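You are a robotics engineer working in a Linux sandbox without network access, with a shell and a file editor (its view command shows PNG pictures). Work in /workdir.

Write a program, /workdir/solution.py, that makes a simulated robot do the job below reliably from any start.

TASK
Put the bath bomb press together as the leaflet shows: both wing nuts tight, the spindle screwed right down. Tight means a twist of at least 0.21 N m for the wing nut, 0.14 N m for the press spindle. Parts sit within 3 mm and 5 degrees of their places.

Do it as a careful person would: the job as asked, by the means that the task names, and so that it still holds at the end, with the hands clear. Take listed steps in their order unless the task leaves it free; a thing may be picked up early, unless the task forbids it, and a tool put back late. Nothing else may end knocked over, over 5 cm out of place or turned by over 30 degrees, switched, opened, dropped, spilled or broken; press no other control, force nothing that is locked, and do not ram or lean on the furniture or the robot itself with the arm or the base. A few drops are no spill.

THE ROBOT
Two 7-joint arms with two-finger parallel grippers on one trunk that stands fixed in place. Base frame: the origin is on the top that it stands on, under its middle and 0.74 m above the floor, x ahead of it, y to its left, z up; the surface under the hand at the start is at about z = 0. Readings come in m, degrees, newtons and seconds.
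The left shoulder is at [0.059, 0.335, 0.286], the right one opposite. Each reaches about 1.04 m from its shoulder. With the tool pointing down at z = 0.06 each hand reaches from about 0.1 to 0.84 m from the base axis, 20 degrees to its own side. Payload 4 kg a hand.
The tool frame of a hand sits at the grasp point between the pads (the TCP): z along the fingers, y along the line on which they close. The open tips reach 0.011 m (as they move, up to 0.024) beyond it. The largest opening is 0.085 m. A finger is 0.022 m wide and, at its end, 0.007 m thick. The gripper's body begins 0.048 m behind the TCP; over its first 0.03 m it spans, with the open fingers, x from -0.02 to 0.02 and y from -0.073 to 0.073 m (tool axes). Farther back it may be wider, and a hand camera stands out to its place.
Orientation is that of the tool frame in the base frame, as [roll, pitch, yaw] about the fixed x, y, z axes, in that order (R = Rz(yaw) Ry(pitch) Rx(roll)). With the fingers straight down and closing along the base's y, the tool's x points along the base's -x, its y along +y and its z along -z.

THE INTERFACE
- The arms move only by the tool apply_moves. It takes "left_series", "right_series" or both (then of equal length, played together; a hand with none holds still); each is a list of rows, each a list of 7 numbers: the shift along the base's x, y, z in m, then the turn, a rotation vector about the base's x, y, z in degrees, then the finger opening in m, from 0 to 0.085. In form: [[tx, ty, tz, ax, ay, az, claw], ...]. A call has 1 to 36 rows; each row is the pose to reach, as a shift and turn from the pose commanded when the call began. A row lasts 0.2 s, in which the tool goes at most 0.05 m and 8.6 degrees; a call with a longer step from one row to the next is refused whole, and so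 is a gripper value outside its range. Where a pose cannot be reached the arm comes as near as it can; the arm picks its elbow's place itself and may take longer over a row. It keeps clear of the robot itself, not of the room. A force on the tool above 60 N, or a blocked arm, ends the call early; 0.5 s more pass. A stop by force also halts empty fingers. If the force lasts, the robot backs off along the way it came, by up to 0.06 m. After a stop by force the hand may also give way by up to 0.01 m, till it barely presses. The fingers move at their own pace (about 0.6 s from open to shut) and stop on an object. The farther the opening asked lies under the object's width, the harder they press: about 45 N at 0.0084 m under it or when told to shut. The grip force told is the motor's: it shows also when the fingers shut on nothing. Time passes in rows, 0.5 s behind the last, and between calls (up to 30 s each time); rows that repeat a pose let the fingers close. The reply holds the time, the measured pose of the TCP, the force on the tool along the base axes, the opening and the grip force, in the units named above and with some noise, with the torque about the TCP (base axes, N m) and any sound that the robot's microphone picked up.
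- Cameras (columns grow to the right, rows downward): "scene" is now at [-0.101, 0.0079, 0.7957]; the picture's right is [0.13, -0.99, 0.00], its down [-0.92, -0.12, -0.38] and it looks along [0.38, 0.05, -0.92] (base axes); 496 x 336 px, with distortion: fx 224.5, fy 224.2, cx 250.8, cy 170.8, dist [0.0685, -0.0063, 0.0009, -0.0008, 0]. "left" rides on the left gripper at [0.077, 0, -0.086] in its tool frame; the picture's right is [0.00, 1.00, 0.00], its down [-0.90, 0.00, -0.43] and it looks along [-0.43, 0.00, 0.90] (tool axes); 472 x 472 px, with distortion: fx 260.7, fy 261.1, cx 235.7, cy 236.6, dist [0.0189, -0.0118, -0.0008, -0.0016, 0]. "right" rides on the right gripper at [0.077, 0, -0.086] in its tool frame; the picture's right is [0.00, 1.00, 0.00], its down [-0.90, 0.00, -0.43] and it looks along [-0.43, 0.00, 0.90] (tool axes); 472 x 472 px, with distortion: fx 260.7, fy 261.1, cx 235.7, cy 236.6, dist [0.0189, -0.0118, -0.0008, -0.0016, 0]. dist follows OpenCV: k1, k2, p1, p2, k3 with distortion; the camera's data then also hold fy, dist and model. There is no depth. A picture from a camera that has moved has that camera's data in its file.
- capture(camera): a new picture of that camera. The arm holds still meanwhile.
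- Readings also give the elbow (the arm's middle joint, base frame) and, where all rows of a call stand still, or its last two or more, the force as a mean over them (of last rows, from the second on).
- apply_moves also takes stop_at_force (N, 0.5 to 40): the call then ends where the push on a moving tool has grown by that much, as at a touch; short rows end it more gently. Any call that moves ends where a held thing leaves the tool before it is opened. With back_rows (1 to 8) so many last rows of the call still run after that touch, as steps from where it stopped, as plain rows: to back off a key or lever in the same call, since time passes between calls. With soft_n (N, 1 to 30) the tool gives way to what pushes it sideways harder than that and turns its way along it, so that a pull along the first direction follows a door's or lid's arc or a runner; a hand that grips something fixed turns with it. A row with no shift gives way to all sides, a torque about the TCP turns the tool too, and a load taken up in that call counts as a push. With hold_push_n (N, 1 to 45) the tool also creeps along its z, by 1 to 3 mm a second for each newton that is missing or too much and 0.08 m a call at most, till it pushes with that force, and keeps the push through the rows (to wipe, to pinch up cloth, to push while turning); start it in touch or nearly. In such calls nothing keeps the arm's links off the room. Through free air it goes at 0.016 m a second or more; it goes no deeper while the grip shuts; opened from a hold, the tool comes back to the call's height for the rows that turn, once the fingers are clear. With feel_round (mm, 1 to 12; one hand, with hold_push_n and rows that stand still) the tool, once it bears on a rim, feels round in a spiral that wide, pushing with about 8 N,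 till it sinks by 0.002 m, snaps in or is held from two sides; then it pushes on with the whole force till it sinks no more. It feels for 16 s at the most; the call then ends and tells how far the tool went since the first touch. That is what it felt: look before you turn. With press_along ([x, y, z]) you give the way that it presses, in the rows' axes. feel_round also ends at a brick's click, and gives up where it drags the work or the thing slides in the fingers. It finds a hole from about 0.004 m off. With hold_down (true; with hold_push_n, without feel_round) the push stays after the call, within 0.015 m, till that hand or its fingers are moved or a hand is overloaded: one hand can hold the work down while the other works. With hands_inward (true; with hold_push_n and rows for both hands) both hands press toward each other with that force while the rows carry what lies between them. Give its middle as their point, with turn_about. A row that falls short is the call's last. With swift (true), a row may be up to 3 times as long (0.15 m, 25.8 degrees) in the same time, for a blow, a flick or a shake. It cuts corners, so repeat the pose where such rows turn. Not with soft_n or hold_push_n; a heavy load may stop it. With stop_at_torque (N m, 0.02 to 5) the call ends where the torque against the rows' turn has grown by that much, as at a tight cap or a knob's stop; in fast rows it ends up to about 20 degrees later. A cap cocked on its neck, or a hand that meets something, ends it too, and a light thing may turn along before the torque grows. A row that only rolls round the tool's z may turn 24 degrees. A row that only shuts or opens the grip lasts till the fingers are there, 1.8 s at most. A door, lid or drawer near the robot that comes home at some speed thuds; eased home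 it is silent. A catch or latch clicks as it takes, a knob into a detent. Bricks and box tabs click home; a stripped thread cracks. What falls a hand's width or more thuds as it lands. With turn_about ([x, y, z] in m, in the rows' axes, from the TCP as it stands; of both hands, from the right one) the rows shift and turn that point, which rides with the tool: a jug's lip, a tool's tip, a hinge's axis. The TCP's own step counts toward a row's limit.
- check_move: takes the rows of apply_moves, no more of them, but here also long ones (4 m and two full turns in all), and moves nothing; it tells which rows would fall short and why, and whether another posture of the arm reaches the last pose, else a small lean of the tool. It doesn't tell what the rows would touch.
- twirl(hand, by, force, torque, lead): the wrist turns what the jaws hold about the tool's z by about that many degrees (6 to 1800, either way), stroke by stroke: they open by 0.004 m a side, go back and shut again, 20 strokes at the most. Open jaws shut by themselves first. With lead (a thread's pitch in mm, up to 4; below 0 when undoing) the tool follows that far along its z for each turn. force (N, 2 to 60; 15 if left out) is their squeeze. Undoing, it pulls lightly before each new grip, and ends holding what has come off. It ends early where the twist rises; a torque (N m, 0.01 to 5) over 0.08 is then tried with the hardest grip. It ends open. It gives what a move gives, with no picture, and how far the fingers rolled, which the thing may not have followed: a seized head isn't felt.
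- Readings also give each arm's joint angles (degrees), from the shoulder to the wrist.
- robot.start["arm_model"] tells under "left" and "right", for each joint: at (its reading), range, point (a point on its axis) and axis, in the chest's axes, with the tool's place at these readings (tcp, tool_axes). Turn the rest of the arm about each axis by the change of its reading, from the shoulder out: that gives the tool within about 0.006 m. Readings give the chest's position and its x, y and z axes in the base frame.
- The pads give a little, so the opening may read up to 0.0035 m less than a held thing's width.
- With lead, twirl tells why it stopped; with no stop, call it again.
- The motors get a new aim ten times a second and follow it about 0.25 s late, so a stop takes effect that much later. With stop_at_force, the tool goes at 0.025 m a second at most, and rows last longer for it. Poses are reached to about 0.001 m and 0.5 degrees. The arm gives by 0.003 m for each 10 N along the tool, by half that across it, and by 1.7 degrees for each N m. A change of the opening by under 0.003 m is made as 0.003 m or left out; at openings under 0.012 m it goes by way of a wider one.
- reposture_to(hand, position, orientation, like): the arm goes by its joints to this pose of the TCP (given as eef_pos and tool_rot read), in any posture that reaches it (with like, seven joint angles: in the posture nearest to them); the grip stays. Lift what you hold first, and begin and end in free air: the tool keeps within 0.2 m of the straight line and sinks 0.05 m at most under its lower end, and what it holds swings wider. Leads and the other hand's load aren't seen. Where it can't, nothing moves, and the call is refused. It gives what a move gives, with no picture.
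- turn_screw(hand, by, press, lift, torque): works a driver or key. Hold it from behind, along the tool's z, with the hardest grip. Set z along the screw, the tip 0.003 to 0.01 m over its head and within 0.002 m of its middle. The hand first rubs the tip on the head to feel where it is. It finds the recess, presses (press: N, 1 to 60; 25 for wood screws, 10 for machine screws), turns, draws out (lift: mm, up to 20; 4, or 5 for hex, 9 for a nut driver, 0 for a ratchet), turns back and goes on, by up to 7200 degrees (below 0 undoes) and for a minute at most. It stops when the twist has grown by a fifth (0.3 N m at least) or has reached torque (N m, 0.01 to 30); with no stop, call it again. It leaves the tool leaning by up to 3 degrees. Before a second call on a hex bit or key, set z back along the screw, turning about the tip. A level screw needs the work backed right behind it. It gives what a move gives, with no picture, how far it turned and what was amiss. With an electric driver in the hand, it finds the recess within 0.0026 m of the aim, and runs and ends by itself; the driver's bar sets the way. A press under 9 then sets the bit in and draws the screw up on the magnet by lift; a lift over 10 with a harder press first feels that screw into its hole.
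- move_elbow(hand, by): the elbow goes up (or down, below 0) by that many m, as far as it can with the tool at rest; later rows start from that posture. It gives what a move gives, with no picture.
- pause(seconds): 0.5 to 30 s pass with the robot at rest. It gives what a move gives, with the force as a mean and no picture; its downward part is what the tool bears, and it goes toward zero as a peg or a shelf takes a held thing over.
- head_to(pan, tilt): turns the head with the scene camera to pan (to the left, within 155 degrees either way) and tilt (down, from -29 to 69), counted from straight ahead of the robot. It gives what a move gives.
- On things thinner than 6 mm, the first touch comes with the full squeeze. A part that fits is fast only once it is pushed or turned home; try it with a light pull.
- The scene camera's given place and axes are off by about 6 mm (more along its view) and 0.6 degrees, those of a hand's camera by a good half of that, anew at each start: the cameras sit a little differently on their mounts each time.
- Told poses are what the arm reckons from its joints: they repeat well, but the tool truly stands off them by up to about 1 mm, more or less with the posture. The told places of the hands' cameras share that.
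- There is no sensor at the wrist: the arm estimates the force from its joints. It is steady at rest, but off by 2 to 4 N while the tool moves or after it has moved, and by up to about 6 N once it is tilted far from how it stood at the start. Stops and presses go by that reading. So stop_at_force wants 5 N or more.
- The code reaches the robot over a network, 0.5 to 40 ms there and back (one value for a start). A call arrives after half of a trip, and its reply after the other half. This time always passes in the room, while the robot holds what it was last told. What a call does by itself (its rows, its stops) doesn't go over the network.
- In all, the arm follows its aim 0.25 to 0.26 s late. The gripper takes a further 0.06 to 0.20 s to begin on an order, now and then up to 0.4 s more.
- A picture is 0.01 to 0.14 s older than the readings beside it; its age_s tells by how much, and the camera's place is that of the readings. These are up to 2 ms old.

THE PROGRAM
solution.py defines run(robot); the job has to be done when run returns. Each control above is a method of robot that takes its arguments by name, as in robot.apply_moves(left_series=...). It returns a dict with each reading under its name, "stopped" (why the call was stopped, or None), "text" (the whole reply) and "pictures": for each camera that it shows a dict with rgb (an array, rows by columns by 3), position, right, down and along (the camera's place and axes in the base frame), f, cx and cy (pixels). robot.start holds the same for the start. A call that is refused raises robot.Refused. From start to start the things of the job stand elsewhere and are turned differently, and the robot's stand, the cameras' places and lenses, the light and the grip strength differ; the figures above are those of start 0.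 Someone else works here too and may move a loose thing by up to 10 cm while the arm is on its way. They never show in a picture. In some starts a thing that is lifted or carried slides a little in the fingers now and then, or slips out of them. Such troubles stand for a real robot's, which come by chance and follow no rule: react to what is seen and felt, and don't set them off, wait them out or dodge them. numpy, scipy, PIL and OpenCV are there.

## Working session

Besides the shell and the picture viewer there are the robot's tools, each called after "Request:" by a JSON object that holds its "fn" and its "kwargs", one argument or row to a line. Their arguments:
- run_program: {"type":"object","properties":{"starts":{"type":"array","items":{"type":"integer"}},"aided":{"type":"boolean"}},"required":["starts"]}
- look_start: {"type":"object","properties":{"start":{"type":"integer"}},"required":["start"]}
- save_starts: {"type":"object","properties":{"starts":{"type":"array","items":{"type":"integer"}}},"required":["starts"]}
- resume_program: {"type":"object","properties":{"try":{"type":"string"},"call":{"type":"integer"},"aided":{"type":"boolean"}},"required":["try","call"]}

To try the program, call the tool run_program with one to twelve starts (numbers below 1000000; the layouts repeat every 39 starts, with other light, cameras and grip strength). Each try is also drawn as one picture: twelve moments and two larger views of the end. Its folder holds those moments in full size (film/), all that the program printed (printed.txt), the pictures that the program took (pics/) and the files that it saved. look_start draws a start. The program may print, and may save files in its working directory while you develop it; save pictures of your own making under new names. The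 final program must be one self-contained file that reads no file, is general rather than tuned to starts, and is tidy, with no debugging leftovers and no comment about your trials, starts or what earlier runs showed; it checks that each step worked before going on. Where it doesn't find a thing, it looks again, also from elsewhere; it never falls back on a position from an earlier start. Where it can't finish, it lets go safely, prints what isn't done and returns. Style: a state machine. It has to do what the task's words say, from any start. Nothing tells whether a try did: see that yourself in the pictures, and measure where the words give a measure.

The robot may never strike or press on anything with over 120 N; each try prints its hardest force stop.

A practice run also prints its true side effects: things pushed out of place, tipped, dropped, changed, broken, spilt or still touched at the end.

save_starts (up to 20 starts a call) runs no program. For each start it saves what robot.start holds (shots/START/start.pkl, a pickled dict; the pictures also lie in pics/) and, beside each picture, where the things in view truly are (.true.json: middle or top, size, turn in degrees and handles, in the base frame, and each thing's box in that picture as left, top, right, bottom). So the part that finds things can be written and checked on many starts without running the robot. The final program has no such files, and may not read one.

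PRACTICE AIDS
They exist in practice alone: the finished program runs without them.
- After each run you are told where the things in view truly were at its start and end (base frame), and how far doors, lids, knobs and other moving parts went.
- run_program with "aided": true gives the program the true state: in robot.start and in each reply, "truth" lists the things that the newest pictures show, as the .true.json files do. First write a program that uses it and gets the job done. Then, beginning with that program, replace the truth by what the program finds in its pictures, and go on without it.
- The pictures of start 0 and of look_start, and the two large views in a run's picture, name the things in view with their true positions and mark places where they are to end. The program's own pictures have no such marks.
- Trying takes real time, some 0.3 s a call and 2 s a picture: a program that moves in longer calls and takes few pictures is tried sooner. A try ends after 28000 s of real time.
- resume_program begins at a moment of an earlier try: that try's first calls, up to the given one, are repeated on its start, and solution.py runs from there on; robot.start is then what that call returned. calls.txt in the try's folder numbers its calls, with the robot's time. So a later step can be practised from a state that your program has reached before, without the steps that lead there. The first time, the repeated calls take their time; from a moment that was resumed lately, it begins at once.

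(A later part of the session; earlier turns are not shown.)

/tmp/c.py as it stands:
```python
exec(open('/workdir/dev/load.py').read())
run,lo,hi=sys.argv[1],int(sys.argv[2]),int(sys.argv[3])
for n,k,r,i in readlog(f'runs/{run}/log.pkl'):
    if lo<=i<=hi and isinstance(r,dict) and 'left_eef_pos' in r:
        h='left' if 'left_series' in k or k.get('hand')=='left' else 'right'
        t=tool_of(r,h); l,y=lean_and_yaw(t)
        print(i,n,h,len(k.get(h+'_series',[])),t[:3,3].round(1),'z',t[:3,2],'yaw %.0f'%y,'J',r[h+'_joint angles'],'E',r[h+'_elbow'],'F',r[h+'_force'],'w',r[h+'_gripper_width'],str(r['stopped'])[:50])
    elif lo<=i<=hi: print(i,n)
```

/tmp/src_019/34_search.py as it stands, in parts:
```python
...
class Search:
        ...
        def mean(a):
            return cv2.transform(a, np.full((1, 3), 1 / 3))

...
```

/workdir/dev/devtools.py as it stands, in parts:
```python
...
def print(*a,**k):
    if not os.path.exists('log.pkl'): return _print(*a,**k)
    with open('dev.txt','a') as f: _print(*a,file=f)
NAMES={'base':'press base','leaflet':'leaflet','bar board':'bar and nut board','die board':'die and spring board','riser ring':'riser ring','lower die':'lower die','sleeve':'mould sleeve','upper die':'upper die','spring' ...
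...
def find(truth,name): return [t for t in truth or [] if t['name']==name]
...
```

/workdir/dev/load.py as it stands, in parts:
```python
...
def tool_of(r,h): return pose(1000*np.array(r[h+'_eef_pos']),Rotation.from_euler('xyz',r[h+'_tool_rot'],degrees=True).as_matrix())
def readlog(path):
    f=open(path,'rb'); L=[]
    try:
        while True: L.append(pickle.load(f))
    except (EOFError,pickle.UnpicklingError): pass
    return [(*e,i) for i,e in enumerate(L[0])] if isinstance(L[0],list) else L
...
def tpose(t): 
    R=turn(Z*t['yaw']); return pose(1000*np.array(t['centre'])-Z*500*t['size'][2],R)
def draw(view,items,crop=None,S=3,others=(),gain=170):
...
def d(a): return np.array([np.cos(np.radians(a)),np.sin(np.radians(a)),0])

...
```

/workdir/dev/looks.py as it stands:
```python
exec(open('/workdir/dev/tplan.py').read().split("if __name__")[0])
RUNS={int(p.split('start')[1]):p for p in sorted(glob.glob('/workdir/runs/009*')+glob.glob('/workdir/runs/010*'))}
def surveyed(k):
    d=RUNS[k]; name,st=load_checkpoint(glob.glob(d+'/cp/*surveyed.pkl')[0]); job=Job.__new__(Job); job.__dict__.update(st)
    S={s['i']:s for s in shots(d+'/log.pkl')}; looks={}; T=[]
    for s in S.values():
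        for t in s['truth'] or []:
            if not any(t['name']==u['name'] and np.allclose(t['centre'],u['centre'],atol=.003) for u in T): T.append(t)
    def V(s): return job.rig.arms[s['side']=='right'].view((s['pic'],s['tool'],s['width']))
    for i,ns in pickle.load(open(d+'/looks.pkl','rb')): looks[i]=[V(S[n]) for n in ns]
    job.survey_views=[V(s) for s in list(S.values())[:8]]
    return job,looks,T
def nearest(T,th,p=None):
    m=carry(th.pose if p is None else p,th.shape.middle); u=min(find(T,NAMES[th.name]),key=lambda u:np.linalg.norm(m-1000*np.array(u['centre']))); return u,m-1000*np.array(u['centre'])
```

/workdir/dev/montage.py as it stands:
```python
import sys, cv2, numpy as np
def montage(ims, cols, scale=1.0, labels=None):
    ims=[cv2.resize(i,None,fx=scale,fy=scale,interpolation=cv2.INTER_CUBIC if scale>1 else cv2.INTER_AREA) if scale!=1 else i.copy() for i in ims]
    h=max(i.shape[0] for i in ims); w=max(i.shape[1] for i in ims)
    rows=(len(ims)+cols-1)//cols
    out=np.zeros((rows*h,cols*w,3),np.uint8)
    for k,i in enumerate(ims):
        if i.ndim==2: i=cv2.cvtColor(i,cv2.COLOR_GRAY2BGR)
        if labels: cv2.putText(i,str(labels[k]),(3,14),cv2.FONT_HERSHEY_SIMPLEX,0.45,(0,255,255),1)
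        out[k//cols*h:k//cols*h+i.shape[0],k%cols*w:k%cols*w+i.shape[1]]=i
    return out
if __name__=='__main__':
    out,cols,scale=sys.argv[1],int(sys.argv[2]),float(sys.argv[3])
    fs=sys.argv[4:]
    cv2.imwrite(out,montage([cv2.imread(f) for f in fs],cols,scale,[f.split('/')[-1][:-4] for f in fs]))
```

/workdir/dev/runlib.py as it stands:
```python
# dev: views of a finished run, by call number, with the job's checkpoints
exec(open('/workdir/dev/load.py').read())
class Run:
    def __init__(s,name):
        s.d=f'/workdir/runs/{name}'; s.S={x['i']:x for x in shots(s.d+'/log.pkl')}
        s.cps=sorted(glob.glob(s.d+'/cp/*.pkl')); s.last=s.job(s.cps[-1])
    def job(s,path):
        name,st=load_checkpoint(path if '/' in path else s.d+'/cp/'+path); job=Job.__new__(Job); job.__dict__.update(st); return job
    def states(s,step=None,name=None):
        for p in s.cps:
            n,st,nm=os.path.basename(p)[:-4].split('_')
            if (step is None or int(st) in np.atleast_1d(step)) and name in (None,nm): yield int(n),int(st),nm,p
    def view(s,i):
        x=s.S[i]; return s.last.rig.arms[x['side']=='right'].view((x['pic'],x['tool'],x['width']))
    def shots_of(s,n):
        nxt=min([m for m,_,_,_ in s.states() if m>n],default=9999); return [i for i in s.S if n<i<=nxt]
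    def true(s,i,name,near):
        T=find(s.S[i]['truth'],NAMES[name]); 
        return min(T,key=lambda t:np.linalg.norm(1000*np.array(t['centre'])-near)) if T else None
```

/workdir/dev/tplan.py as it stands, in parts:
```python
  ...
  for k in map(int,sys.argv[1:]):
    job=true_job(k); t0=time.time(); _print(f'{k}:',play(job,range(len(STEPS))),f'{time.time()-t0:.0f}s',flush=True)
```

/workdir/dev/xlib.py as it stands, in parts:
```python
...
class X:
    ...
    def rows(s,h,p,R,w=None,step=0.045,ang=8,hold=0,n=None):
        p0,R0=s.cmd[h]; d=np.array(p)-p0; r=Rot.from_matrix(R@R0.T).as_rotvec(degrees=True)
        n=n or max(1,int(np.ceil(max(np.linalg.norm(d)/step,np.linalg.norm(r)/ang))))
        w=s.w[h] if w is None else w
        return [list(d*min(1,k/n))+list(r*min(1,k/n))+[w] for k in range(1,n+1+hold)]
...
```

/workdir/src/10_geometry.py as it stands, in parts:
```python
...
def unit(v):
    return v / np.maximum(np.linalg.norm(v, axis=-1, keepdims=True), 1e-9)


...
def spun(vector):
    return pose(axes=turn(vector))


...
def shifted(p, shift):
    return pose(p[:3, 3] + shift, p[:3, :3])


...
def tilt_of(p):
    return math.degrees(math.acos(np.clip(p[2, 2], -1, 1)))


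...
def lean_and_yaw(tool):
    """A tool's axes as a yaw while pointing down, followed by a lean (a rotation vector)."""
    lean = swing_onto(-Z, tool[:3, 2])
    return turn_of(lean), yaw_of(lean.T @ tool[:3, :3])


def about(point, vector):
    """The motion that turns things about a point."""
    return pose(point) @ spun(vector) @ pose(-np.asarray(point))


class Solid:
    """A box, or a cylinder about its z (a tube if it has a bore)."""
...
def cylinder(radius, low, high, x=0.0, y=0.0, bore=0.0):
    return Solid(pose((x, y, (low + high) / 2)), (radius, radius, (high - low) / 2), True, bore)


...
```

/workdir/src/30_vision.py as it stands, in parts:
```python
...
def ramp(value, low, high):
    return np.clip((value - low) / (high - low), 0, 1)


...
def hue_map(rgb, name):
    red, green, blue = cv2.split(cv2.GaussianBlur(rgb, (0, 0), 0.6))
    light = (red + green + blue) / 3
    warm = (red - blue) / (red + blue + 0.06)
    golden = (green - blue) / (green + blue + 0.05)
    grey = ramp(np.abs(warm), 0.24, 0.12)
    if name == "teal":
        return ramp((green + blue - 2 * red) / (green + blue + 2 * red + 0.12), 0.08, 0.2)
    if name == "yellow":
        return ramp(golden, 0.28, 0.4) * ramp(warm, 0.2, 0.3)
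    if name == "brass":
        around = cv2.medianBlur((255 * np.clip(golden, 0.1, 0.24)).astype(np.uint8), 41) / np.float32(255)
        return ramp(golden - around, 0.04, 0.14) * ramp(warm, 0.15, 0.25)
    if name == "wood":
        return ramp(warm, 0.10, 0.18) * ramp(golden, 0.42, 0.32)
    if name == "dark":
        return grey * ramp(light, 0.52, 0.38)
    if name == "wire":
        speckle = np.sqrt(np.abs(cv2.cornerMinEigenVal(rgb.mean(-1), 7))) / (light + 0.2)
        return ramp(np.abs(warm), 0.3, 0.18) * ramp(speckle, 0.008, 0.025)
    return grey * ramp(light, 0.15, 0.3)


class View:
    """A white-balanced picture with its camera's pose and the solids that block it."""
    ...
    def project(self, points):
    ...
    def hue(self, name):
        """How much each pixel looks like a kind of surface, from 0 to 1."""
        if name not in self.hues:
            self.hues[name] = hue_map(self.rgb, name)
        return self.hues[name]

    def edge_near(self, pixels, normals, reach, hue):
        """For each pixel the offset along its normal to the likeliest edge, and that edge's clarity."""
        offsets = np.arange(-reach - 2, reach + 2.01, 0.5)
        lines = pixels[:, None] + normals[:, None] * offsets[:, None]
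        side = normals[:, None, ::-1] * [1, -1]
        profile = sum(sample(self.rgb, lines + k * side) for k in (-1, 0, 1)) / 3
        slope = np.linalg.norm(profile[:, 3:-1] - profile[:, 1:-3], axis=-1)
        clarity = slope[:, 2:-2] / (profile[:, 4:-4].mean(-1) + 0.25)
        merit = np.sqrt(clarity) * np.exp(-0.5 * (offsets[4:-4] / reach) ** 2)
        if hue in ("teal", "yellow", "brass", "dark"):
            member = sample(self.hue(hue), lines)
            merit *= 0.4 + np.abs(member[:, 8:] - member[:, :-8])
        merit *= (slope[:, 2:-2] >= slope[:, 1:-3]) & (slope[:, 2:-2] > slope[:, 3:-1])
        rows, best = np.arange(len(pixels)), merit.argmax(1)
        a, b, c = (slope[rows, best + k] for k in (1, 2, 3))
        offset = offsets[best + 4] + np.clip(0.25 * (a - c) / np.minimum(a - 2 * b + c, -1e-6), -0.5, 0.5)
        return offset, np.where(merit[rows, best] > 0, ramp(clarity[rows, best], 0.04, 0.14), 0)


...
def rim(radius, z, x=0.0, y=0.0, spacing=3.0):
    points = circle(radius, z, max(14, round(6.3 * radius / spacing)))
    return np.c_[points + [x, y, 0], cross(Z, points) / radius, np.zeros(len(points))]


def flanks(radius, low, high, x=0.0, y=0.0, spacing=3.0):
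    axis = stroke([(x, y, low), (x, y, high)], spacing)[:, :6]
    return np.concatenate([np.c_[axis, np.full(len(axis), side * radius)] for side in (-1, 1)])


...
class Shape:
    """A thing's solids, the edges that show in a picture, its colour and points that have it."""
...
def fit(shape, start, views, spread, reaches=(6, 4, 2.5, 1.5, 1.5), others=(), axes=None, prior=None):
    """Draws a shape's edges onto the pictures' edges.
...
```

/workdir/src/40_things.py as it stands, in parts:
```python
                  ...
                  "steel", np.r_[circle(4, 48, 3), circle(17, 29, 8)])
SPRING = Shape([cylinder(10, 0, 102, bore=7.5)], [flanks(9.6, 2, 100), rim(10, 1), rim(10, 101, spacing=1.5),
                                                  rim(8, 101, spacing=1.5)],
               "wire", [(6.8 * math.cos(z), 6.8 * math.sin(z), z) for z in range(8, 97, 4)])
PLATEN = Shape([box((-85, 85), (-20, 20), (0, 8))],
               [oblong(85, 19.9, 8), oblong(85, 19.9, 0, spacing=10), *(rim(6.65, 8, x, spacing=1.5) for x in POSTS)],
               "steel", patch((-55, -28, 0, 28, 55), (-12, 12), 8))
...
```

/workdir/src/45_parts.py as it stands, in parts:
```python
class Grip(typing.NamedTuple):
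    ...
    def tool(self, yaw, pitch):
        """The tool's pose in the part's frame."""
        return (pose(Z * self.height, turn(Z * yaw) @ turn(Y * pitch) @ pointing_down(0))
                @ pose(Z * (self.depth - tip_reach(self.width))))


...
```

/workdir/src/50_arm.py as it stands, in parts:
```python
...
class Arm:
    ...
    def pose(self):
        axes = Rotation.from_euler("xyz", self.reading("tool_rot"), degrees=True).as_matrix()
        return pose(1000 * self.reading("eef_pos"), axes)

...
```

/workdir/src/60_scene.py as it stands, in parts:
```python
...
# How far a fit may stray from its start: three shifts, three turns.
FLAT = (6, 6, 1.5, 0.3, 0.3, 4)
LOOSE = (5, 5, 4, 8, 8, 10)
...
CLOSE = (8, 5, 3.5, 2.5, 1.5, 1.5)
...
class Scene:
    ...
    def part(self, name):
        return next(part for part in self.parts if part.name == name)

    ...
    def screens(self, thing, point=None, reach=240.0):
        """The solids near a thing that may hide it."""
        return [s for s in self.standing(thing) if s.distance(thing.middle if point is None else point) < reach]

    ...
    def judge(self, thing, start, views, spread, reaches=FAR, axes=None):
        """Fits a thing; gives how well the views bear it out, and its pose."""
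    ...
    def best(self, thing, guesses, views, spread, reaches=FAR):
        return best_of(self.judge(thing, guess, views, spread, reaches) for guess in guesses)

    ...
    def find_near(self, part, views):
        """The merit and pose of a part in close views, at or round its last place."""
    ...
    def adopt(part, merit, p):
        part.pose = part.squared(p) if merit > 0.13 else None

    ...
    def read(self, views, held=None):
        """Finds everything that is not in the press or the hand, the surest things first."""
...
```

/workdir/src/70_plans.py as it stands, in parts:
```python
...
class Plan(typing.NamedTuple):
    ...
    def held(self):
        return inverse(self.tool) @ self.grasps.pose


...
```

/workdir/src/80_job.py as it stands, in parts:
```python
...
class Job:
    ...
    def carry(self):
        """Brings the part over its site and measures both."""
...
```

```bash
cd /workdir && cat > /tmp/v4.py <<'E'
exec(open('/workdir/dev/runlib.py').read())
for name in sys.argv[1:]:
    r=Run(name); o=[]
    for n,st,_,p in r.states(None,'carry'):
        job=r.job(p); ids=r.shots_of(n)
        if not ids: continue
        i=ids[0]; tool=r.S[i]['tool']; P=tool@job.held; m=carry(P,job.part.shape.middle); t=r.true(i,job.part.name,m)
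        if t: o.append(f"{i}:{job.part.name[:5]} {(tool[:3,:3].T@(1000*np.array(t['centre'])-m)).round(0).astype(int).tolist()} t{tilt_of(P):.0f}/{t['tilt']}")
    print(name,' '.join(o).replace(', ',','))
E
python3 /tmp/v4.py 020_start1 020_start2 020_start16; python3 /tmp/c.py 020_start16 177 188 | cut -c1-200
```

```text
020_start1 52:riser [1,0,-2] t1/1 85:lower [0,0,-1] t0/0 120:sleev [0,0,-1] t0/0 154:upper [1,0,-2] t0/1 186:sprin [4,1,-2] t0/5 223:sprin [0,-1,-2] t0/1 259:plate [-1,0,-2] t0/0 293:cross [1,0,-3] t0/0 350:wing  [1,0,-1] t24/25 376:wing  [-1,0,-1] t0/1
020_start2 53:riser [-1,0,0] t0/0 87:lower [0,1,-2] t0/1 120:sleev [0,0,1] t0/1 212:upper [1,0,-1] t1/1 245:sprin [0,0,-1] t0/1 261:sprin [16,0,-13] t0/4 295:sprin [-1,0,-2] t1/1 327:plate [0,0,-1] t0/0 359:cross [0,-1,0] t0/0 392:wing  [0,0,0] t0/0
020_start16 53:riser [0,0,-1] t0/0 87:lower [1,-1,-3] t0/1 120:sleev [0,0,0] t0/1 153:upper [1,0,-1] t0/1 185:sprin [5,-1,-3] t1/19 231:sprin [0,0,-2] t0/2 268:plate [0,0,-1] t0/0 298:cross [-1,0,-1] t0/0 332:wing  [-1,0,0] t0/1
177 capture
178 apply_moves left 3 [299.6 325.5 142. ] z [-0.05 -0.11 -0.99] yaw 11 J [20.1, 9.7, 31.3, 134.8, -16.4, 42.1, 12.5] E [0.1322, 0.3101, 0.7] F [0.5, -1.1, -0.8] w 0.0356 None
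179 apply_moves left 8 [298.4 321.  105.7] z [-0.05 -0.11 -0.99] yaw 11 J [16.8, 15.9, 27.9, 138.3, -24.4, 33.9, 20.4] E [0.1747, 0.3021, 0.6901] F [1.6, -1.8, -0.4] w 0.0356 None
180 apply_moves left 2 [298.3 321.  102.3] z [-0.05 -0.12 -0.99] yaw 11 J [15.7, 16.5, 27.3, 138.5, -25.5, 33.4, 22.1] E [0.179, 0.3032, 0.6882] F [1.1, -0.8, 0.9] w 0.0356 None
181 apply_moves left 1 [298.5 320.9 102.1] z [-0.05 -0.11 -0.99] yaw 11 J [16.4, 16.5, 27.4, 138.5, -25.0, 33.2, 21.2] E [0.1791, 0.301, 0.6891] F [2.5, -2.2, 1.4] w 0.0188 None
182 apply_moves left 7 [298.7 320.8 140.1] z [-0.05 -0.12 -0.99] yaw 11 J [20.0, 9.8, 30.1, 135.2, -16.7, 41.4, 12.1] E [0.1319, 0.3102, 0.7001] F [2.4, -2.3, -3.3] w 0.0188 None
183 check_move
184 apply_moves left 18 [325.  -58.5 298.2] z [-0.   -0.14 -0.99] yaw 86 J [60.9, 18.3, 11.9, 86.8, -9.5, 69.6, -132.8] E [0.13, 0.216, 0.6851] F [1.1, -1.5, 0.4] w 0.0188 None
185 capture
186 check_move
187 apply_moves left 9 [325.8 -59.6 278. ] z [-0.12 -0.05 -0.99] yaw 21 J [50.0, 25.0, -1.6, 80.1, -6.4, 76.9, -71.1] E [0.1781, 0.1969, 0.667] F [2.6, -0.8, -0.7] w 0.0188 None
188 capture
```

```bash
cd /workdir && cat > /tmp/v3.py <<'E'
exec(open('/workdir/dev/runlib.py').read())
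def helix(R=8.8,w=1.2,N=15,H=102,hand=1,z0=1.2):
    t=np.linspace(0,1,15*16+1); a=hand*2*np.pi*N*t; P=np.c_[R*np.cos(a),R*np.sin(a),z0+(H-2*z0)*t]; T=unit(np.gradient(P,axis=0))
    return Shape([cylinder(7.4,6,96)],[np.c_[P,T,np.full(len(P),s*w)] for s in(-1,1)])
r=Run('020_start16'); v=r.view(185); tool=r.S[185]['tool']; t=r.true(185,'spring',tool[:3,3])
job=r.job(next(r.states(4,'carry'))[3]); p0=tool@job.held
res=[]
for hand in (1,-1):
  for N in (13,14,15,16):
    sh=helix(N=N,hand=hand); best=[]
    for ph in range(0,360,45):
        for sw in (16,19,22):
          for dz in (-1.5,1.5):
            st=tool@about(carry(job.held,Z*51),Y*sw)@job.held@spun(Z*ph); st=shifted(st,1000*np.array(t['centre'])-carry(st,Z*51)+Z*dz)
            f=fit(sh,st,[v],(2,2,2,3,3,25),(1.5,1.5,1.5,1.5)); best.append((f.support,f.pose))
    s,p=max(best,key=lambda b:b[0]); print(hand,N,round(s,2),carry(p,Z*51),tilt_of(p)); res.append((s,sh,p))
res.sort(key=lambda x:-x[0])
cv2.imwrite('/tmp/m.png',np.hstack([draw(v,[(sh,p)],200,4.5)[:,300:600] for s,sh,p in res[:4]]))
E
python3 /tmp/v3.py
```

```text
1 13 0.49 [324.6 -56.6 252.7] 16.08349317280874
1 14 0.5 [325.01 -55.31 254.29] 21.50087612911999
1 15 0.46 [324.48 -55.4  254.13] 18.900787547056435
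1 16 0.47 [324.81 -55.26 254.24] 20.686301865361088
-1 13 0.49 [324.52 -55.99 253.19] 16.990085757490476
-1 14 0.48 [324.64 -55.06 253.55] 19.548345353984566
-1 15 0.44 [324.87 -55.82 256.44] 22.849099620372627
-1 16 0.45 [324.85 -55.73 253.51] 15.968101908056504
```

```bash
cd /workdir && cat > /tmp/v5.py <<'E'
exec(open('/workdir/dev/runlib.py').read())
def wire(rgb):
    grey=rgb.mean(-1); g=np.hypot(cv2.Sobel(grey,-1,1,0),cv2.Sobel(grey,-1,0,1))/8/(cv2.GaussianBlur(grey,(0,0),2)+0.15)
    disc=lambda n:cv2.getStructuringElement(cv2.MORPH_ELLIPSE,(n,n))
    return cv2.morphologyEx(cv2.morphologyEx(g,cv2.MORPH_CLOSE,disc(7)),cv2.MORPH_OPEN,disc(9))
ims=[]
for name,ids in (('020_start16',(171,174,185,200,203,234)),('020_start2',(231,234,245,264,275,278)),('020_start1',(172,175,226,235,238,200))):
    r=Run(name); print([i for i in r.S if 166<i<280])
    for i in ids:
        i=min(r.S,key=lambda k:abs(k-i)); v=r.view(i); t=r.true(i,'spring',r.S[i]['tool'][:3,3]); c=v.project(1000*np.array(t['centre']))
        x0,y0=np.clip(c-[55,100],0,v.size-[110,200]).astype(int); sl=np.s_[y0:y0+200,x0:x0+110]
        a=np.clip(v.rgb[sl][:,:,::-1]*190,0,255).astype(np.uint8); b=cv2.cvtColor(np.clip(wire(v.rgb)[sl]*2000,0,255).astype(np.uint8),cv2.COLOR_GRAY2BGR)
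        ims.append(np.hstack([a,b]))
cv2.imwrite('/tmp/m.png',montage(ims,6,1.15))
E
python3 /tmp/v5.py
```

```text
[171, 174, 177, 185, 188, 200, 203, 206, 209, 215, 218, 223, 231, 234, 247, 250, 253, 256, 260, 268, 271, 278]
[167, 170, 173, 176, 181, 184, 187, 190, 193, 198, 201, 204, 212, 215, 223, 226, 231, 234, 237, 245, 248, 261, 264, 275, 278]
[167, 172, 175, 178, 186, 189, 200, 203, 208, 211, 214, 223, 226, 235, 238, 244, 248, 251, 259, 262, 273, 276, 279]
```

View /tmp/m.png

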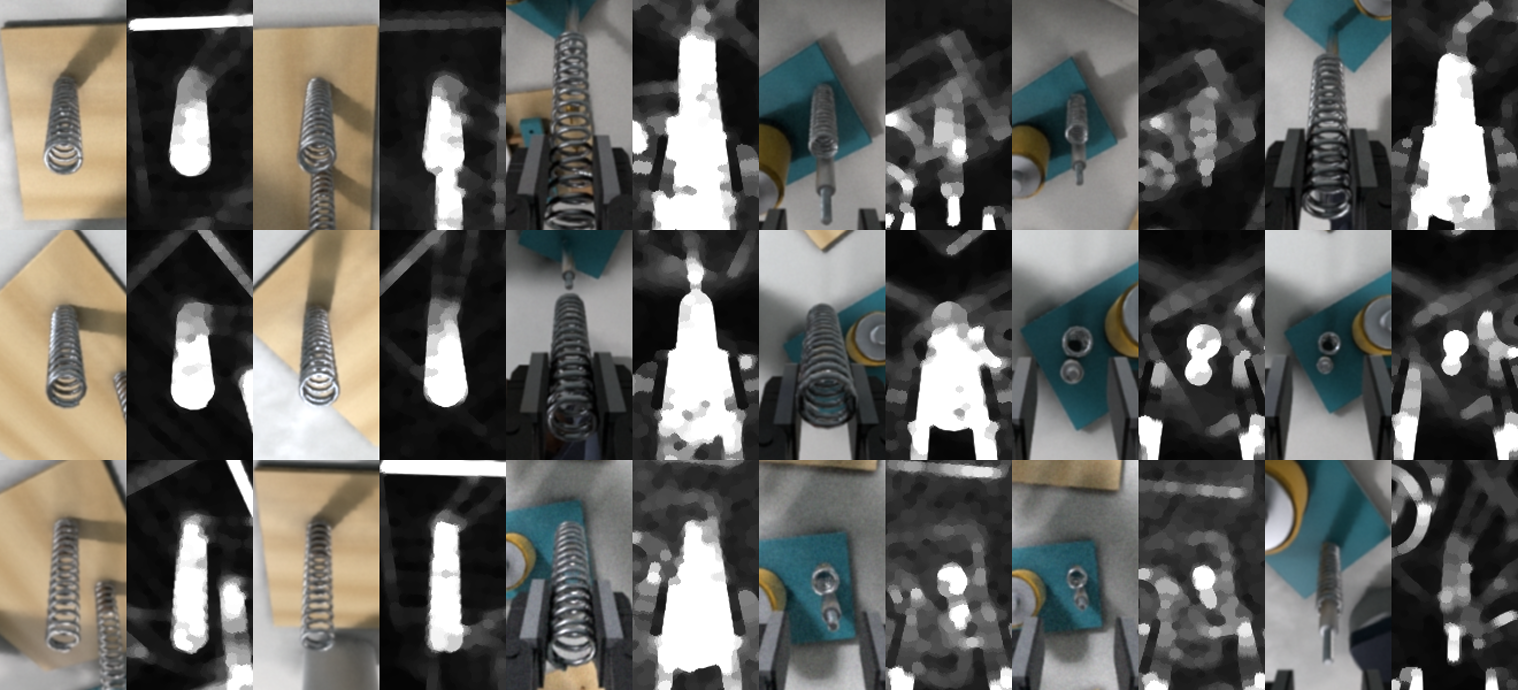

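```bash
cd /workdir && cat > /tmp/v6.py <<'E'
exec(open('/workdir/dev/runlib.py').read())
def model(rf,rr=9.9,inner=True):
    return Shape([cylinder(10, 0, 102, bore=7.5)], [flanks(rf, 2, 100,spacing=2.5), rim(rr, 1.2,spacing=2), rim(rr, 100.8, spacing=1.5)]+([rim(7.6, 101.8, spacing=1.5)] if inner else []),"wire", SPRING.marks)
R=[Run(n) for n in('020_start1','020_start2','020_start16')]
cases=[]
for r in R:
    for n,st,_,p in r.states((4,5),'locate'):
        job=r.job(p); ids=r.shots_of(n)[:2]
        if len(ids)>1: cases.append((r,job,ids,[r.view(i) for i in ids]))
for rf,rr in((9.6,10),(9.7,9.9),(9.9,9.9)):
    sh=model(rf,rr); o=[]
    for r,job,ids,V in cases:
        job.part.shape=sh; m,p=job.scene.find_near(job.part,V); t=r.true(ids[0],'spring',carry(p,Z*51))
        f=fit(sh,p,V,LOOSE,(1.5,1.5))
        o.append(f"{m:.2f}/{f.support:.2f}{(carry(p,Z*51)-1000*np.array(t['centre'])).round(1).tolist()}t{tilt_of(p):.0f}")
    print(rf,rr,' '.join(o).replace(', ',','))
E
python3 /tmp/v6.py
```

```text
9.6 10 0.47/0.31[-1.4,-3.3,-1.9]t0 0.49/0.52[0.8,0.2,-1.6]t1 0.50/0.53[1.3,-0.5,-1.7]t0 0.49/0.48[1.1,-0.7,-1.6]t0 0.52/0.49[0.1,-0.5,-2.1]t0 0.38/0.42[-2.7,0.1,-8.3]t0
9.7 9.9 0.46/0.44[-0.9,-2.6,-1.9]t0 0.55/0.58[0.2,0.7,-1.7]t0 0.51/0.57[-0.0,0.2,-1.7]t0 0.46/0.48[0.2,-0.8,-1.6]t0 0.56/0.62[0.2,0.2,-2.1]t0 0.56/0.60[-0.1,0.4,-1.7]t0
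9.9 9.9 0.45/0.40[-1.0,-2.8,-1.9]t0 0.49/0.52[0.1,0.7,-1.7]t0 0.44/0.51[-0.3,0.3,-1.7]t0 0.44/0.47[0.2,-1.1,-1.6]t0 0.49/0.54[0.1,0.1,-2.1]t0 0.45/0.51[-0.2,0.5,-1.7]t0
```

```bash
cd /workdir && python3 - <<'E'
import re
s=open('src/40_things.py').read()
a=s.index('SPRING = Shape'); b=s.index('PLATEN = Shape')
s=s[:a]+'''SPRING = Shape([cylinder(10, 0, 102, bore=7.5)],
               [flanks(9.7, 2, 100, spacing=2.5), rim(9.9, 1.2, spacing=2), rim(9.9, 100.8, spacing=1.5),
                rim(7.6, 101.8, spacing=1.5)],
               "wire", [(6.8 * math.cos(z), 6.8 * math.sin(z), z) for z in range(8, 97, 4)])
'''+s[b:]
open('src/40_things.py','w').write(s)
s=open('src/60_scene.py').read()
s=s.replace('FLAT = (6, 6, 1.5, 0.3, 0.3, 4)','FLAT = (6, 6, 0.05, 0.05, 0.05, 4)')
open('src/60_scene.py','w').write(s)
E
cat > /tmp/v7.py <<'E'
exec(open('/workdir/dev/runlib.py').read())
r=Run('020_start1'); n,_,_,p=next(r.states(4,'locate')); job=r.job(p); ids=r.shots_of(n)[:2]; V=[r.view(i) for i in ids]
print(job.part.pose[:3,3]); m,p=job.scene.find_near(job.part,V); t=r.true(ids[0],'spring',carry(p,Z*51)); q=shifted(tpose(t),0)
print(m,p[:3,3],t, job.scene.judge(job.part,q,V,LOOSE,(2,1.5,1.5)))
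cv2.imwrite('/tmp/m.png',np.hstack([draw(v,[(SPRING,p),(SPRING,q)],150,4.5) for v in V]))
E
python3 /tmp/v7.py
```

```text
[270.18 352.03  10.5 ]
0.4624509467077275 [267.09 351.44   6.14] {'name': 'return spring', 'centre': [0.268, 0.354, 0.059], 'size': [0.02, 0.02, 0.102], 'yaw': -92.0, 'tilt': 0, 'foot_top_z': [0.008, 0.11]} (np.float64(0.42125024080761864), array([[ -0.03,   1.  ,  -0.  , 268.97],
       [ -1.  ,  -0.03,   0.  , 354.54],
       [  0.  ,   0.  ,   1.  ,   7.49],
       [  0.  ,   0.  ,   0.  ,   1.  ]]))
```

View /tmp/m.png

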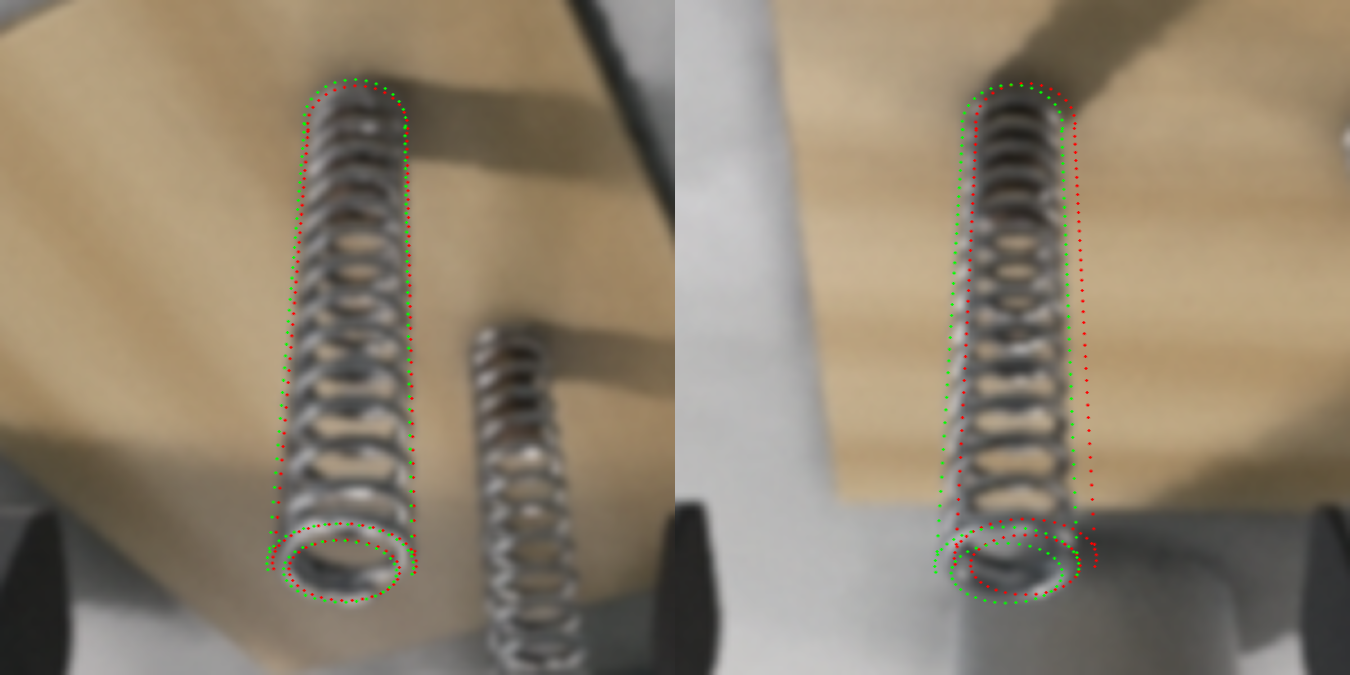

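```bash
cd /workdir && cat > /tmp/mk_springs.py <<'E'
exec(open('/workdir/dev/runlib.py').read())
exec(open('/workdir/dev/looks.py').read().split('\n',0)[0]) if False else None
RUNS={int(p.split('start')[1]):p for p in sorted(glob.glob('/workdir/runs/009*')+glob.glob('/workdir/runs/010*'))}
print(open('/workdir/dev/looks.py').read()[:200])
E
cat > /tmp/v8.py <<'E'
exec(open('/workdir/dev/runlib.py').read())
exec(open('/workdir/dev/looks.py').read())
import types
cases=[]
for k in list(RUNS)[:18]:
    try: job,looks,T=surveyed(k)
    except Exception as e: print(k,e); continue
    for i,V in looks.items():
        if job.scene.parts[i].name=='spring' and job.scene.parts[i].pose is not None and find(T,NAMES['spring']):
            cases.append((k,job.scene.parts[i].pose,V,1000*np.array(nearest(T,job.scene.parts[i])[0]['centre']),job.scene.screens(job.scene.parts[i])))
for r in [Run(n) for n in('020_start1','020_start2','020_start16')]:
    for n,st,_,p in r.states((4,5),'locate'):
        job=r.job(p); ids=r.shots_of(n)[:2]
        if len(ids)>1: cases.append((r.d[-2:],job.part.pose,[r.view(i) for i in ids],1000*np.array(r.true(ids[0],'spring',job.part.middle)['centre']),job.scene.screens(job.part)))
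def raw(v): return dict(v.__dict__,blinds=[(s.frame,s.half,s.is_round,s.bore) for s in v.blinds])
pickle.dump([(k,p,[raw(v) for v in V],c,[(s.frame,s.half,s.is_round,s.bore) for s in S]) for k,p,V,c,S in cases],open('/tmp/springs.pkl','wb')); print(len(cases))
E
python3 /tmp/v8.py
```

```text
Traceback (most recent call last):
  File "/tmp/v8.py", line 16, in <module>
    pickle.dump([(k,p,[raw(v) for v in V],c,[(s.frame,s.half,s.is_round,s.bore) for s in S]) for k,p,V,c,S in cases],open('/tmp/springs.pkl','wb')); print(len(cases))
                                                                                                                                                     ~~~~~^^^^^^^^^^^^
  File "/workdir/dev/devtools.py", line 5, in print
    if not os.path.exists('log.pkl'): return _print(*a,**k)
                                             ~~~~~~^^^^^^^^
  File "/workdir/dev/devtools.py", line 5, in print
    if not os.path.exists('log.pkl'): return _print(*a,**k)
                                             ~~~~~~^^^^^^^^
  File "/workdir/dev/devtools.py", line 5, in print
    if not os.path.exists('log.pkl'): return _print(*a,**k)
                                             ~~~~~~^^^^^^^^
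RecursionError: maximum recursion depth exceeded
```

```bash
cd /workdir && cat > /tmp/v9.py <<'E'
exec(open('/workdir/dev/load.py').read())
def unraw(d):
    v=View.__new__(View); v.__dict__.update(d); v.blinds=[Solid(*b) for b in d['blinds']]; v.hues={}; return v
C=[(k,p,[unraw(v) for v in V],c,[Solid(*s) for s in S]) for k,p,V,c,S in pickle.load(open('/tmp/springs.pkl','rb'))]; print(len(C))
old_hue=hue_map; old_edge=View.edge_near
def hue_map(rgb,name):
    if name!='coil': return old_hue(rgb,name)
    grey=rgb.mean(-1); g=np.hypot(cv2.Sobel(grey,-1,1,0),cv2.Sobel(grey,-1,0,1))/8/(cv2.GaussianBlur(grey,(0,0),2)+0.15)
    disc=lambda n:cv2.getStructuringElement(cv2.MORPH_ELLIPSE,(n,n))
    m=cv2.morphologyEx(cv2.morphologyEx(g,cv2.MORPH_CLOSE,disc(7)),cv2.MORPH_OPEN,disc(7))
    return cv2.GaussianBlur(ramp(m,LO,HI),(0,0),0.7)
def edge_near(self,pixels,normals,reach,hue):
    if MODE=='old': return old_edge(self,pixels,normals,reach,hue)
    if MODE=='sil':
        o=copy.copy(self); o.rgb=np.dstack([0.5+0.35*self.hue('coil')]*3).astype(np.float32); return old_edge(o,pixels,normals,reach,None)
    if MODE=='mix':
        o=copy.copy(self); o.hues={'dark':self.hue('coil')}; return old_edge(o,pixels,normals,reach,'dark')
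View.edge_near=edge_near
def model(rf,rr,inner):
    return Shape([cylinder(min(10,rf+.3), 0, 102, bore=7.5)], [flanks(rf, 2, 100,spacing=2.5), rim(rr, 1.2,spacing=2), rim(rr, 100.8, spacing=1.5)]+([rim(7.6, 101.8, spacing=1.5)] if inner else []),"wire", SPRING.marks)
rng=np.random.default_rng(0); J=rng.normal(size=(len(C),3,2))*2.5
for MODE,rf,inner,LO,HI in(('old',9.7,1,0,0),('old',9.3,1,0,0),('mix',9.7,0,.02,.07),('mix',9.4,0,.02,.07),('sil',10,0,.02,.07),('sil',10,0,.03,.1),('sil',9.6,0,.03,.1)):
    sh=model(rf,rf+.2,inner); E=[];S_=[];TT=[]
    for (k,p,V,c,S),js in zip(C,J):
        for v in V: v.hues.pop('coil',None)
        for j in js:
            f=fit(sh,pose(c-Z*51+[*j,0]),V,LOOSE,CLOSE,S); E.append(np.linalg.norm((carry(f.pose,Z*84)-c)[:2])); S_.append(f.support); TT.append(tilt_of(f.pose))
    print(MODE,rf,LO,HI,'err pct',np.percentile(E,[50,75,90,97]),'tilt',np.percentile(TT,[50,90,97]),'sup',np.percentile(S_,[5,50,95]))
E
python3 /tmp/v9.py
```

```text
6
old 9.7 0 0 err pct [0.38 0.69 2.15 2.35] tilt [0.67 1.31 1.5 ] sup [0.45 0.52 0.58]
old 9.3 0 0 err pct [0.42 0.71 1.16 1.75] tilt [0.66 0.86 1.03] sup [0.46 0.61 0.68]
mix 9.7 0.02 0.07 err pct [0.5  0.66 1.07 1.08] tilt [0.19 0.59 0.62] sup [0.44 0.56 0.61]
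mix 9.4 0.02 0.07 err pct [0.36 0.69 0.7  0.76] tilt [0.33 0.68 0.7 ] sup [0.53 0.69 0.74]
sil 10 0.02 0.07 err pct [0.47 0.74 1.   1.  ] tilt [0.6  0.99 1.  ] sup [0.48 0.51 0.57]
sil 10 0.03 0.1 err pct [0.45 0.51 0.98 0.98] tilt [0.59 0.74 0.75] sup [0.42 0.54 0.58]
sil 9.6 0.03 0.1 err pct [0.69 0.75 1.19 1.31] tilt [0.67 1.09 1.24] sup [0.34 0.41 0.5 ]
```

```bash
cd /workdir && python3 - <<'E'
s=open('src/40_things.py').read()
a=s.index('SPRING = Shape'); b=s.index('PLATEN = Shape')
s=s[:a]+'''SPRING = Shape([cylinder(9.7, 0, 102, bore=7.5)],
               [flanks(9.4, 2, 100, spacing=2.5), rim(9.6, 1.2, spacing=2), rim(9.6, 100.8, spacing=1.5)],
               "wire", [(6 * math.cos(z), 6 * math.sin(z), z) for z in range(12, 99, 4)])
'''+s[b:]
open('src/40_things.py','w').write(s)
s=open('src/30_vision.py').read()
old=s[s.index('        speckle = np.sqrt'):s.index('    return grey * ramp(light, 0.15, 0.3)')]
new='''        disc = cv2.getStructuringElement(cv2.MORPH_ELLIPSE, (7, 7))
        slope = np.hypot(*np.gradient(rgb.mean(-1))) / (cv2.GaussianBlur(light, (0, 0), 2) + 0.15)
        busy = cv2.morphologyEx(cv2.morphologyEx(slope, cv2.MORPH_CLOSE, disc), cv2.MORPH_OPEN, disc)
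        return cv2.GaussianBlur(ramp(busy, 0.02, 0.07), (0, 0), 0.7) * ramp(np.abs(warm), 0.34, 0.22)
'''
s=s.replace(old,new).replace('if hue in ("teal", "yellow", "brass", "dark"):','if hue not in ("steel", "wood"):')
open('src/30_vision.py','w').write(s)
E
grep -n "hue" src/32_mount.py; cat > /tmp/v10.py <<'E'
exec(open('/workdir/dev/load.py').read())
for k in map(int,sys.argv[1:]):
    job,looks,T=surveyed(k); sc=Scene(); t0=time.time(); 
    M=[]; adopt=Scene.adopt
    sc.adopt=lambda part,merit,p:(M.append((part.name,merit)),adopt(part,merit,p))
    sc.read(job.survey_views); o=''
    for th in [sc.base,sc.bar_board,sc.die_board,*sc.parts]:
        if th.pose is None: o+=f' {th.name}:MISSING'; continue
        if not find(T,NAMES[th.name]): continue
        u,e=nearest(T,th)
        if th.name=='spring' or np.abs(e).max()>4: o+=f" {th.name[:6]}{e.round().astype(int).tolist()}t{tilt_of(th.pose):.0f}"
    print(k,o.replace(', ',','),[round(m,2) for n,m in M if n=='spring'],f'{time.time()-t0:.0f}s',flush=True)
E
echo 0 1 2 3 5 6 7 12 13 14 17 18 19 21 22 26 32 33 | xargs -P2 -n9 python3 /tmp/v10.py
```

```text
Traceback (most recent call last):
  File "/tmp/v10.py", line 3, in <module>
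    job,looks,T=surveyed(k); sc=Scene(); t0=time.time();
                ^^^^^^^^
NameError: name 'surveyed' is not defined
Traceback (most recent call last):
  File "/tmp/v10.py", line 3, in <module>
    job,looks,T=surveyed(k); sc=Scene(); t0=time.time();
                ^^^^^^^^
NameError: name 'surveyed' is not defined
```

```bash
cd /workdir && sed -i '1s/load.py/looks.py/' /tmp/v10.py && echo 0 1 2 3 5 6 7 12 13 14 17 18 19 21 22 26 32 33 | xargs -P2 -n9 python3 /tmp/v10.py
```

```text
14  spring[0,0,-7]t0 spring[0,1,0]t1 [np.float64(0.69), np.float64(0.59)] 27s
0  spring[0,-1,2]t0 spring[1,-2,-5]t2 [np.float64(0.67), np.float64(0.47)] 32s
17  die bo[5,0,0]t0 spring[0,1,-6]t1 spring[1,2,-5]t0 [np.float64(0.67), np.float64(0.54)] 22s
1  riser [0,-2,-6]t2 lower [0,-1,-6]t2 upper [-1,-1,-4]t2 spring[-1,0,-8]t2 spring[1,-1,-1]t1 [np.float64(0.45), np.float64(0.43)] 30s
18  spring[0,1,-7]t0 spring[1,1,2]t1 [np.float64(0.78), np.float64(0.72)] 21s
2  spring[2,-3,-3]t1 spring[3,-1,-3]t1 [np.float64(0.58), np.float64(0.52)] 23s
19  spring[1,1,-1]t0 spring[2,0,-2]t0 [np.float64(0.62), np.float64(0.54)] 25s
3  riser [1,1,-6]t2 lower [0,3,-6]t3 upper [1,2,-5]t1 spring[1,2,-6]t1 spring[1,5,-7]t2 [np.float64(0.6), np.float64(0.58)] 25s
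21  spring[1,0,0]t0 spring[1,0,2]t0 [np.float64(0.58), np.float64(0.53)] 22s
5  spring[0,1,-2]t0 spring[0,1,-6]t1 [np.float64(0.64), np.float64(0.63)] 24s
22  spring[0,0,-8]t0 spring[1,-1,1]t2 [np.float64(0.64), np.float64(0.39)] 25s
6  spring[2,1,1]t1 spring[1,1,-1]t0 [np.float64(0.6), np.float64(0.51)] 21s
26  spring[0,0,0]t0 spring[0,0,-4]t0 [np.float64(0.58), np.float64(0.37)] 21s
7  spring[0,0,-8]t0 spring[0,-1,0]t2 spindl[0,4,-1]t90 [np.float64(0.63), np.float64(0.48)] 24s
32  spring[0,0,-5]t1 spring[1,1,-4]t1 [np.float64(0.6), np.float64(0.4)] 21s
33  spring[0,0,-1]t0 spring[1,0,-1]t0 spindl[6,-3,5]t86 [np.float64(0.62), np.float64(0.53)] 23s
12  die bo[6,-2,0]t0 spring[0,1,-1]t0 spring[1,1,0]t0 [np.float64(0.64), np.float64(0.57)] 28s
13  spring[-1,0,-1]t0 spring[-1,1,-2]t0 [np.float64(0.77), np.float64(0.73)] 27s
```

```bash
cd /workdir && cat > /tmp/t.py <<'E'
exec(open('/workdir/dev/load.py').read())
run,lo,hi=sys.argv[1],int(sys.argv[2]),int(sys.argv[3]); o=''
for n,k,r,i in readlog(f'runs/{run}/log.pkl'):
    if lo<=i<=hi and isinstance(r,dict) and n=='apply_moves':
        h='left' if 'left_series' in k else 'right'; t=tool_of(r,h); rows=k[h+'_series']
        print(i,len(rows),f"cmd{rows[-1][5]:.0f} o{1000*rows[-1][6]:.0f} yaw {lean_and_yaw(t)[1]:.1f} z{t[2,3]:.1f} Tz {r[h+'_ft_torque'][2]:.2f} w{1000*r[h+'_gripper_width']:.1f} g{r[h+'_grasp_force']:.0f}",k.get('stop_at_torque',''),'STOP' if r['stopped'] else '',r.get('sound') or '')
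E
python3 /tmp/t.py 020_start16 482 513; python3 /tmp/t.py 020_start16 585 592;  python3 /tmp/t.py 020_start2 692 697
```

```text
482 20 cmd-179 o4 yaw -159.0 z181.5 Tz 0.09 w13.2 g16 0.3  
483 1 cmd0 o44 yaw -159.0 z181.5 Tz 0.06 w44.4 g0   
484 8 cmd180 o44 yaw 21.1 z182.2 Tz -0.11 w44.4 g0   
485 1 cmd0 o4 yaw 21.1 z182.0 Tz -0.08 w12.8 g19   
486 20 cmd-180 o4 yaw -48.5 z181.9 Tz -0.23 w13.2 g19 0.3 STOP 
487 1 cmd0 o44 yaw -48.5 z181.8 Tz -0.17 w44.4 g0   
488 1 cmd0 o4 yaw -48.5 z181.8 Tz -0.17 w13.2 g20   
489 13 cmd-110 o4 yaw -52.2 z181.9 Tz -0.05 w13.2 g20 0.3 STOP 
490 1 cmd0 o44 yaw -52.2 z181.8 Tz 0.05 w44.4 g0   
491 1 cmd0 o4 yaw -52.3 z181.8 Tz -0.02 w13.2 g20   
492 12 cmd-107 o4 yaw -60.0 z181.8 Tz -0.12 w13.2 g19 0.35 STOP 
493 1 cmd0 o44 yaw -59.9 z181.8 Tz 0.01 w44.4 g0   
494 1 cmd0 o4 yaw -60.0 z181.8 Tz -0.05 w13.2 g19   
495 11 cmd-99 o4 yaw -67.1 z181.8 Tz -0.11 w12.8 g19 0.39999999999999997 STOP 
496 1 cmd0 o44 yaw -67.1 z181.7 Tz -0.16 w44.4 g0   
497 1 cmd0 o4 yaw -67.1 z181.7 Tz -0.17 w12.8 g20   
498 11 cmd-92 o4 yaw -70.7 z181.6 Tz 0.18 w13.2 g19 0.44999999999999996 STOP 
499 1 cmd0 o44 yaw -70.7 z181.5 Tz 0.03 w44.4 g0   
500 1 cmd0 o4 yaw -70.7 z181.5 Tz 0.02 w13.2 g19   
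501 10 cmd-88 o4 yaw -73.6 z181.4 Tz 0.11 w12.8 g20 0.49999999999999994 STOP 
502 1 cmd0 o44 yaw -74.1 z181.4 Tz -0.03 w44.4 g0   
503 1 cmd0 o4 yaw -74.0 z181.4 Tz 0.03 w13.2 g19   
504 10 cmd-85 o4 yaw -78.3 z181.6 Tz 0.41 w14.0 g20 0.5499999999999999 STOP 
505 1 cmd0 o44 yaw -78.8 z181.6 Tz 0.02 w44.0 g0   
506 5 cmd0 o44 yaw -78.8 z216.6 Tz -0.25 w44.0 g0   
508 2 cmd0 o44 yaw -78.8 z262.1 Tz -0.12 w44.0 g0   
512 9 cmd65 o44 yaw -13.8 z261.7 Tz -0.17 w43.6 g0   
585 1 cmd-0 o30 yaw 126.7 z181.8 Tz -0.01 w30.4 g0   
586 1 cmd0 o4 yaw 126.7 z181.8 Tz -0.05 w14.0 g18   
587 21 cmd-180 o4 yaw 101.1 z181.7 Tz 0.10 w13.2 g17 0.3 STOP 
588 1 cmd0 o44 yaw 100.4 z181.6 Tz -0.14 w44.8 g0   
589 1 cmd0 o4 yaw 100.8 z181.6 Tz 0.16 w13.6 g19   
590 18 cmd-154 o4 yaw 97.0 z181.5 Tz 0.36 w14.0 g20 0.35 STOP 
591 1 cmd0 o44 yaw 96.2 z181.7 Tz -0.10 w44.0 g0   
592 5 cmd0 o44 yaw 96.2 z216.7 Tz -0.18 w44.0 g0   
692 13 cmd-115 o4 yaw -76.9 z181.8 Tz 0.14 w13.2 g19 0.49999999999999994 STOP 
693 1 cmd0 o44 yaw -77.4 z181.8 Tz 0.16 w44.4 g0   
694 1 cmd0 o4 yaw -77.5 z181.7 Tz 0.18 w13.2 g18   
695 13 cmd-111 o4 yaw -85.7 z181.7 Tz 0.66 w13.9 g20 0.5499999999999999 STOP 
696 1 cmd0 o44 yaw -86.2 z181.7 Tz 0.32 w43.9 g0   
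697 5 cmd0 o44 yaw -86.2 z217.1 Tz 0.15 w43.9 g0   
```

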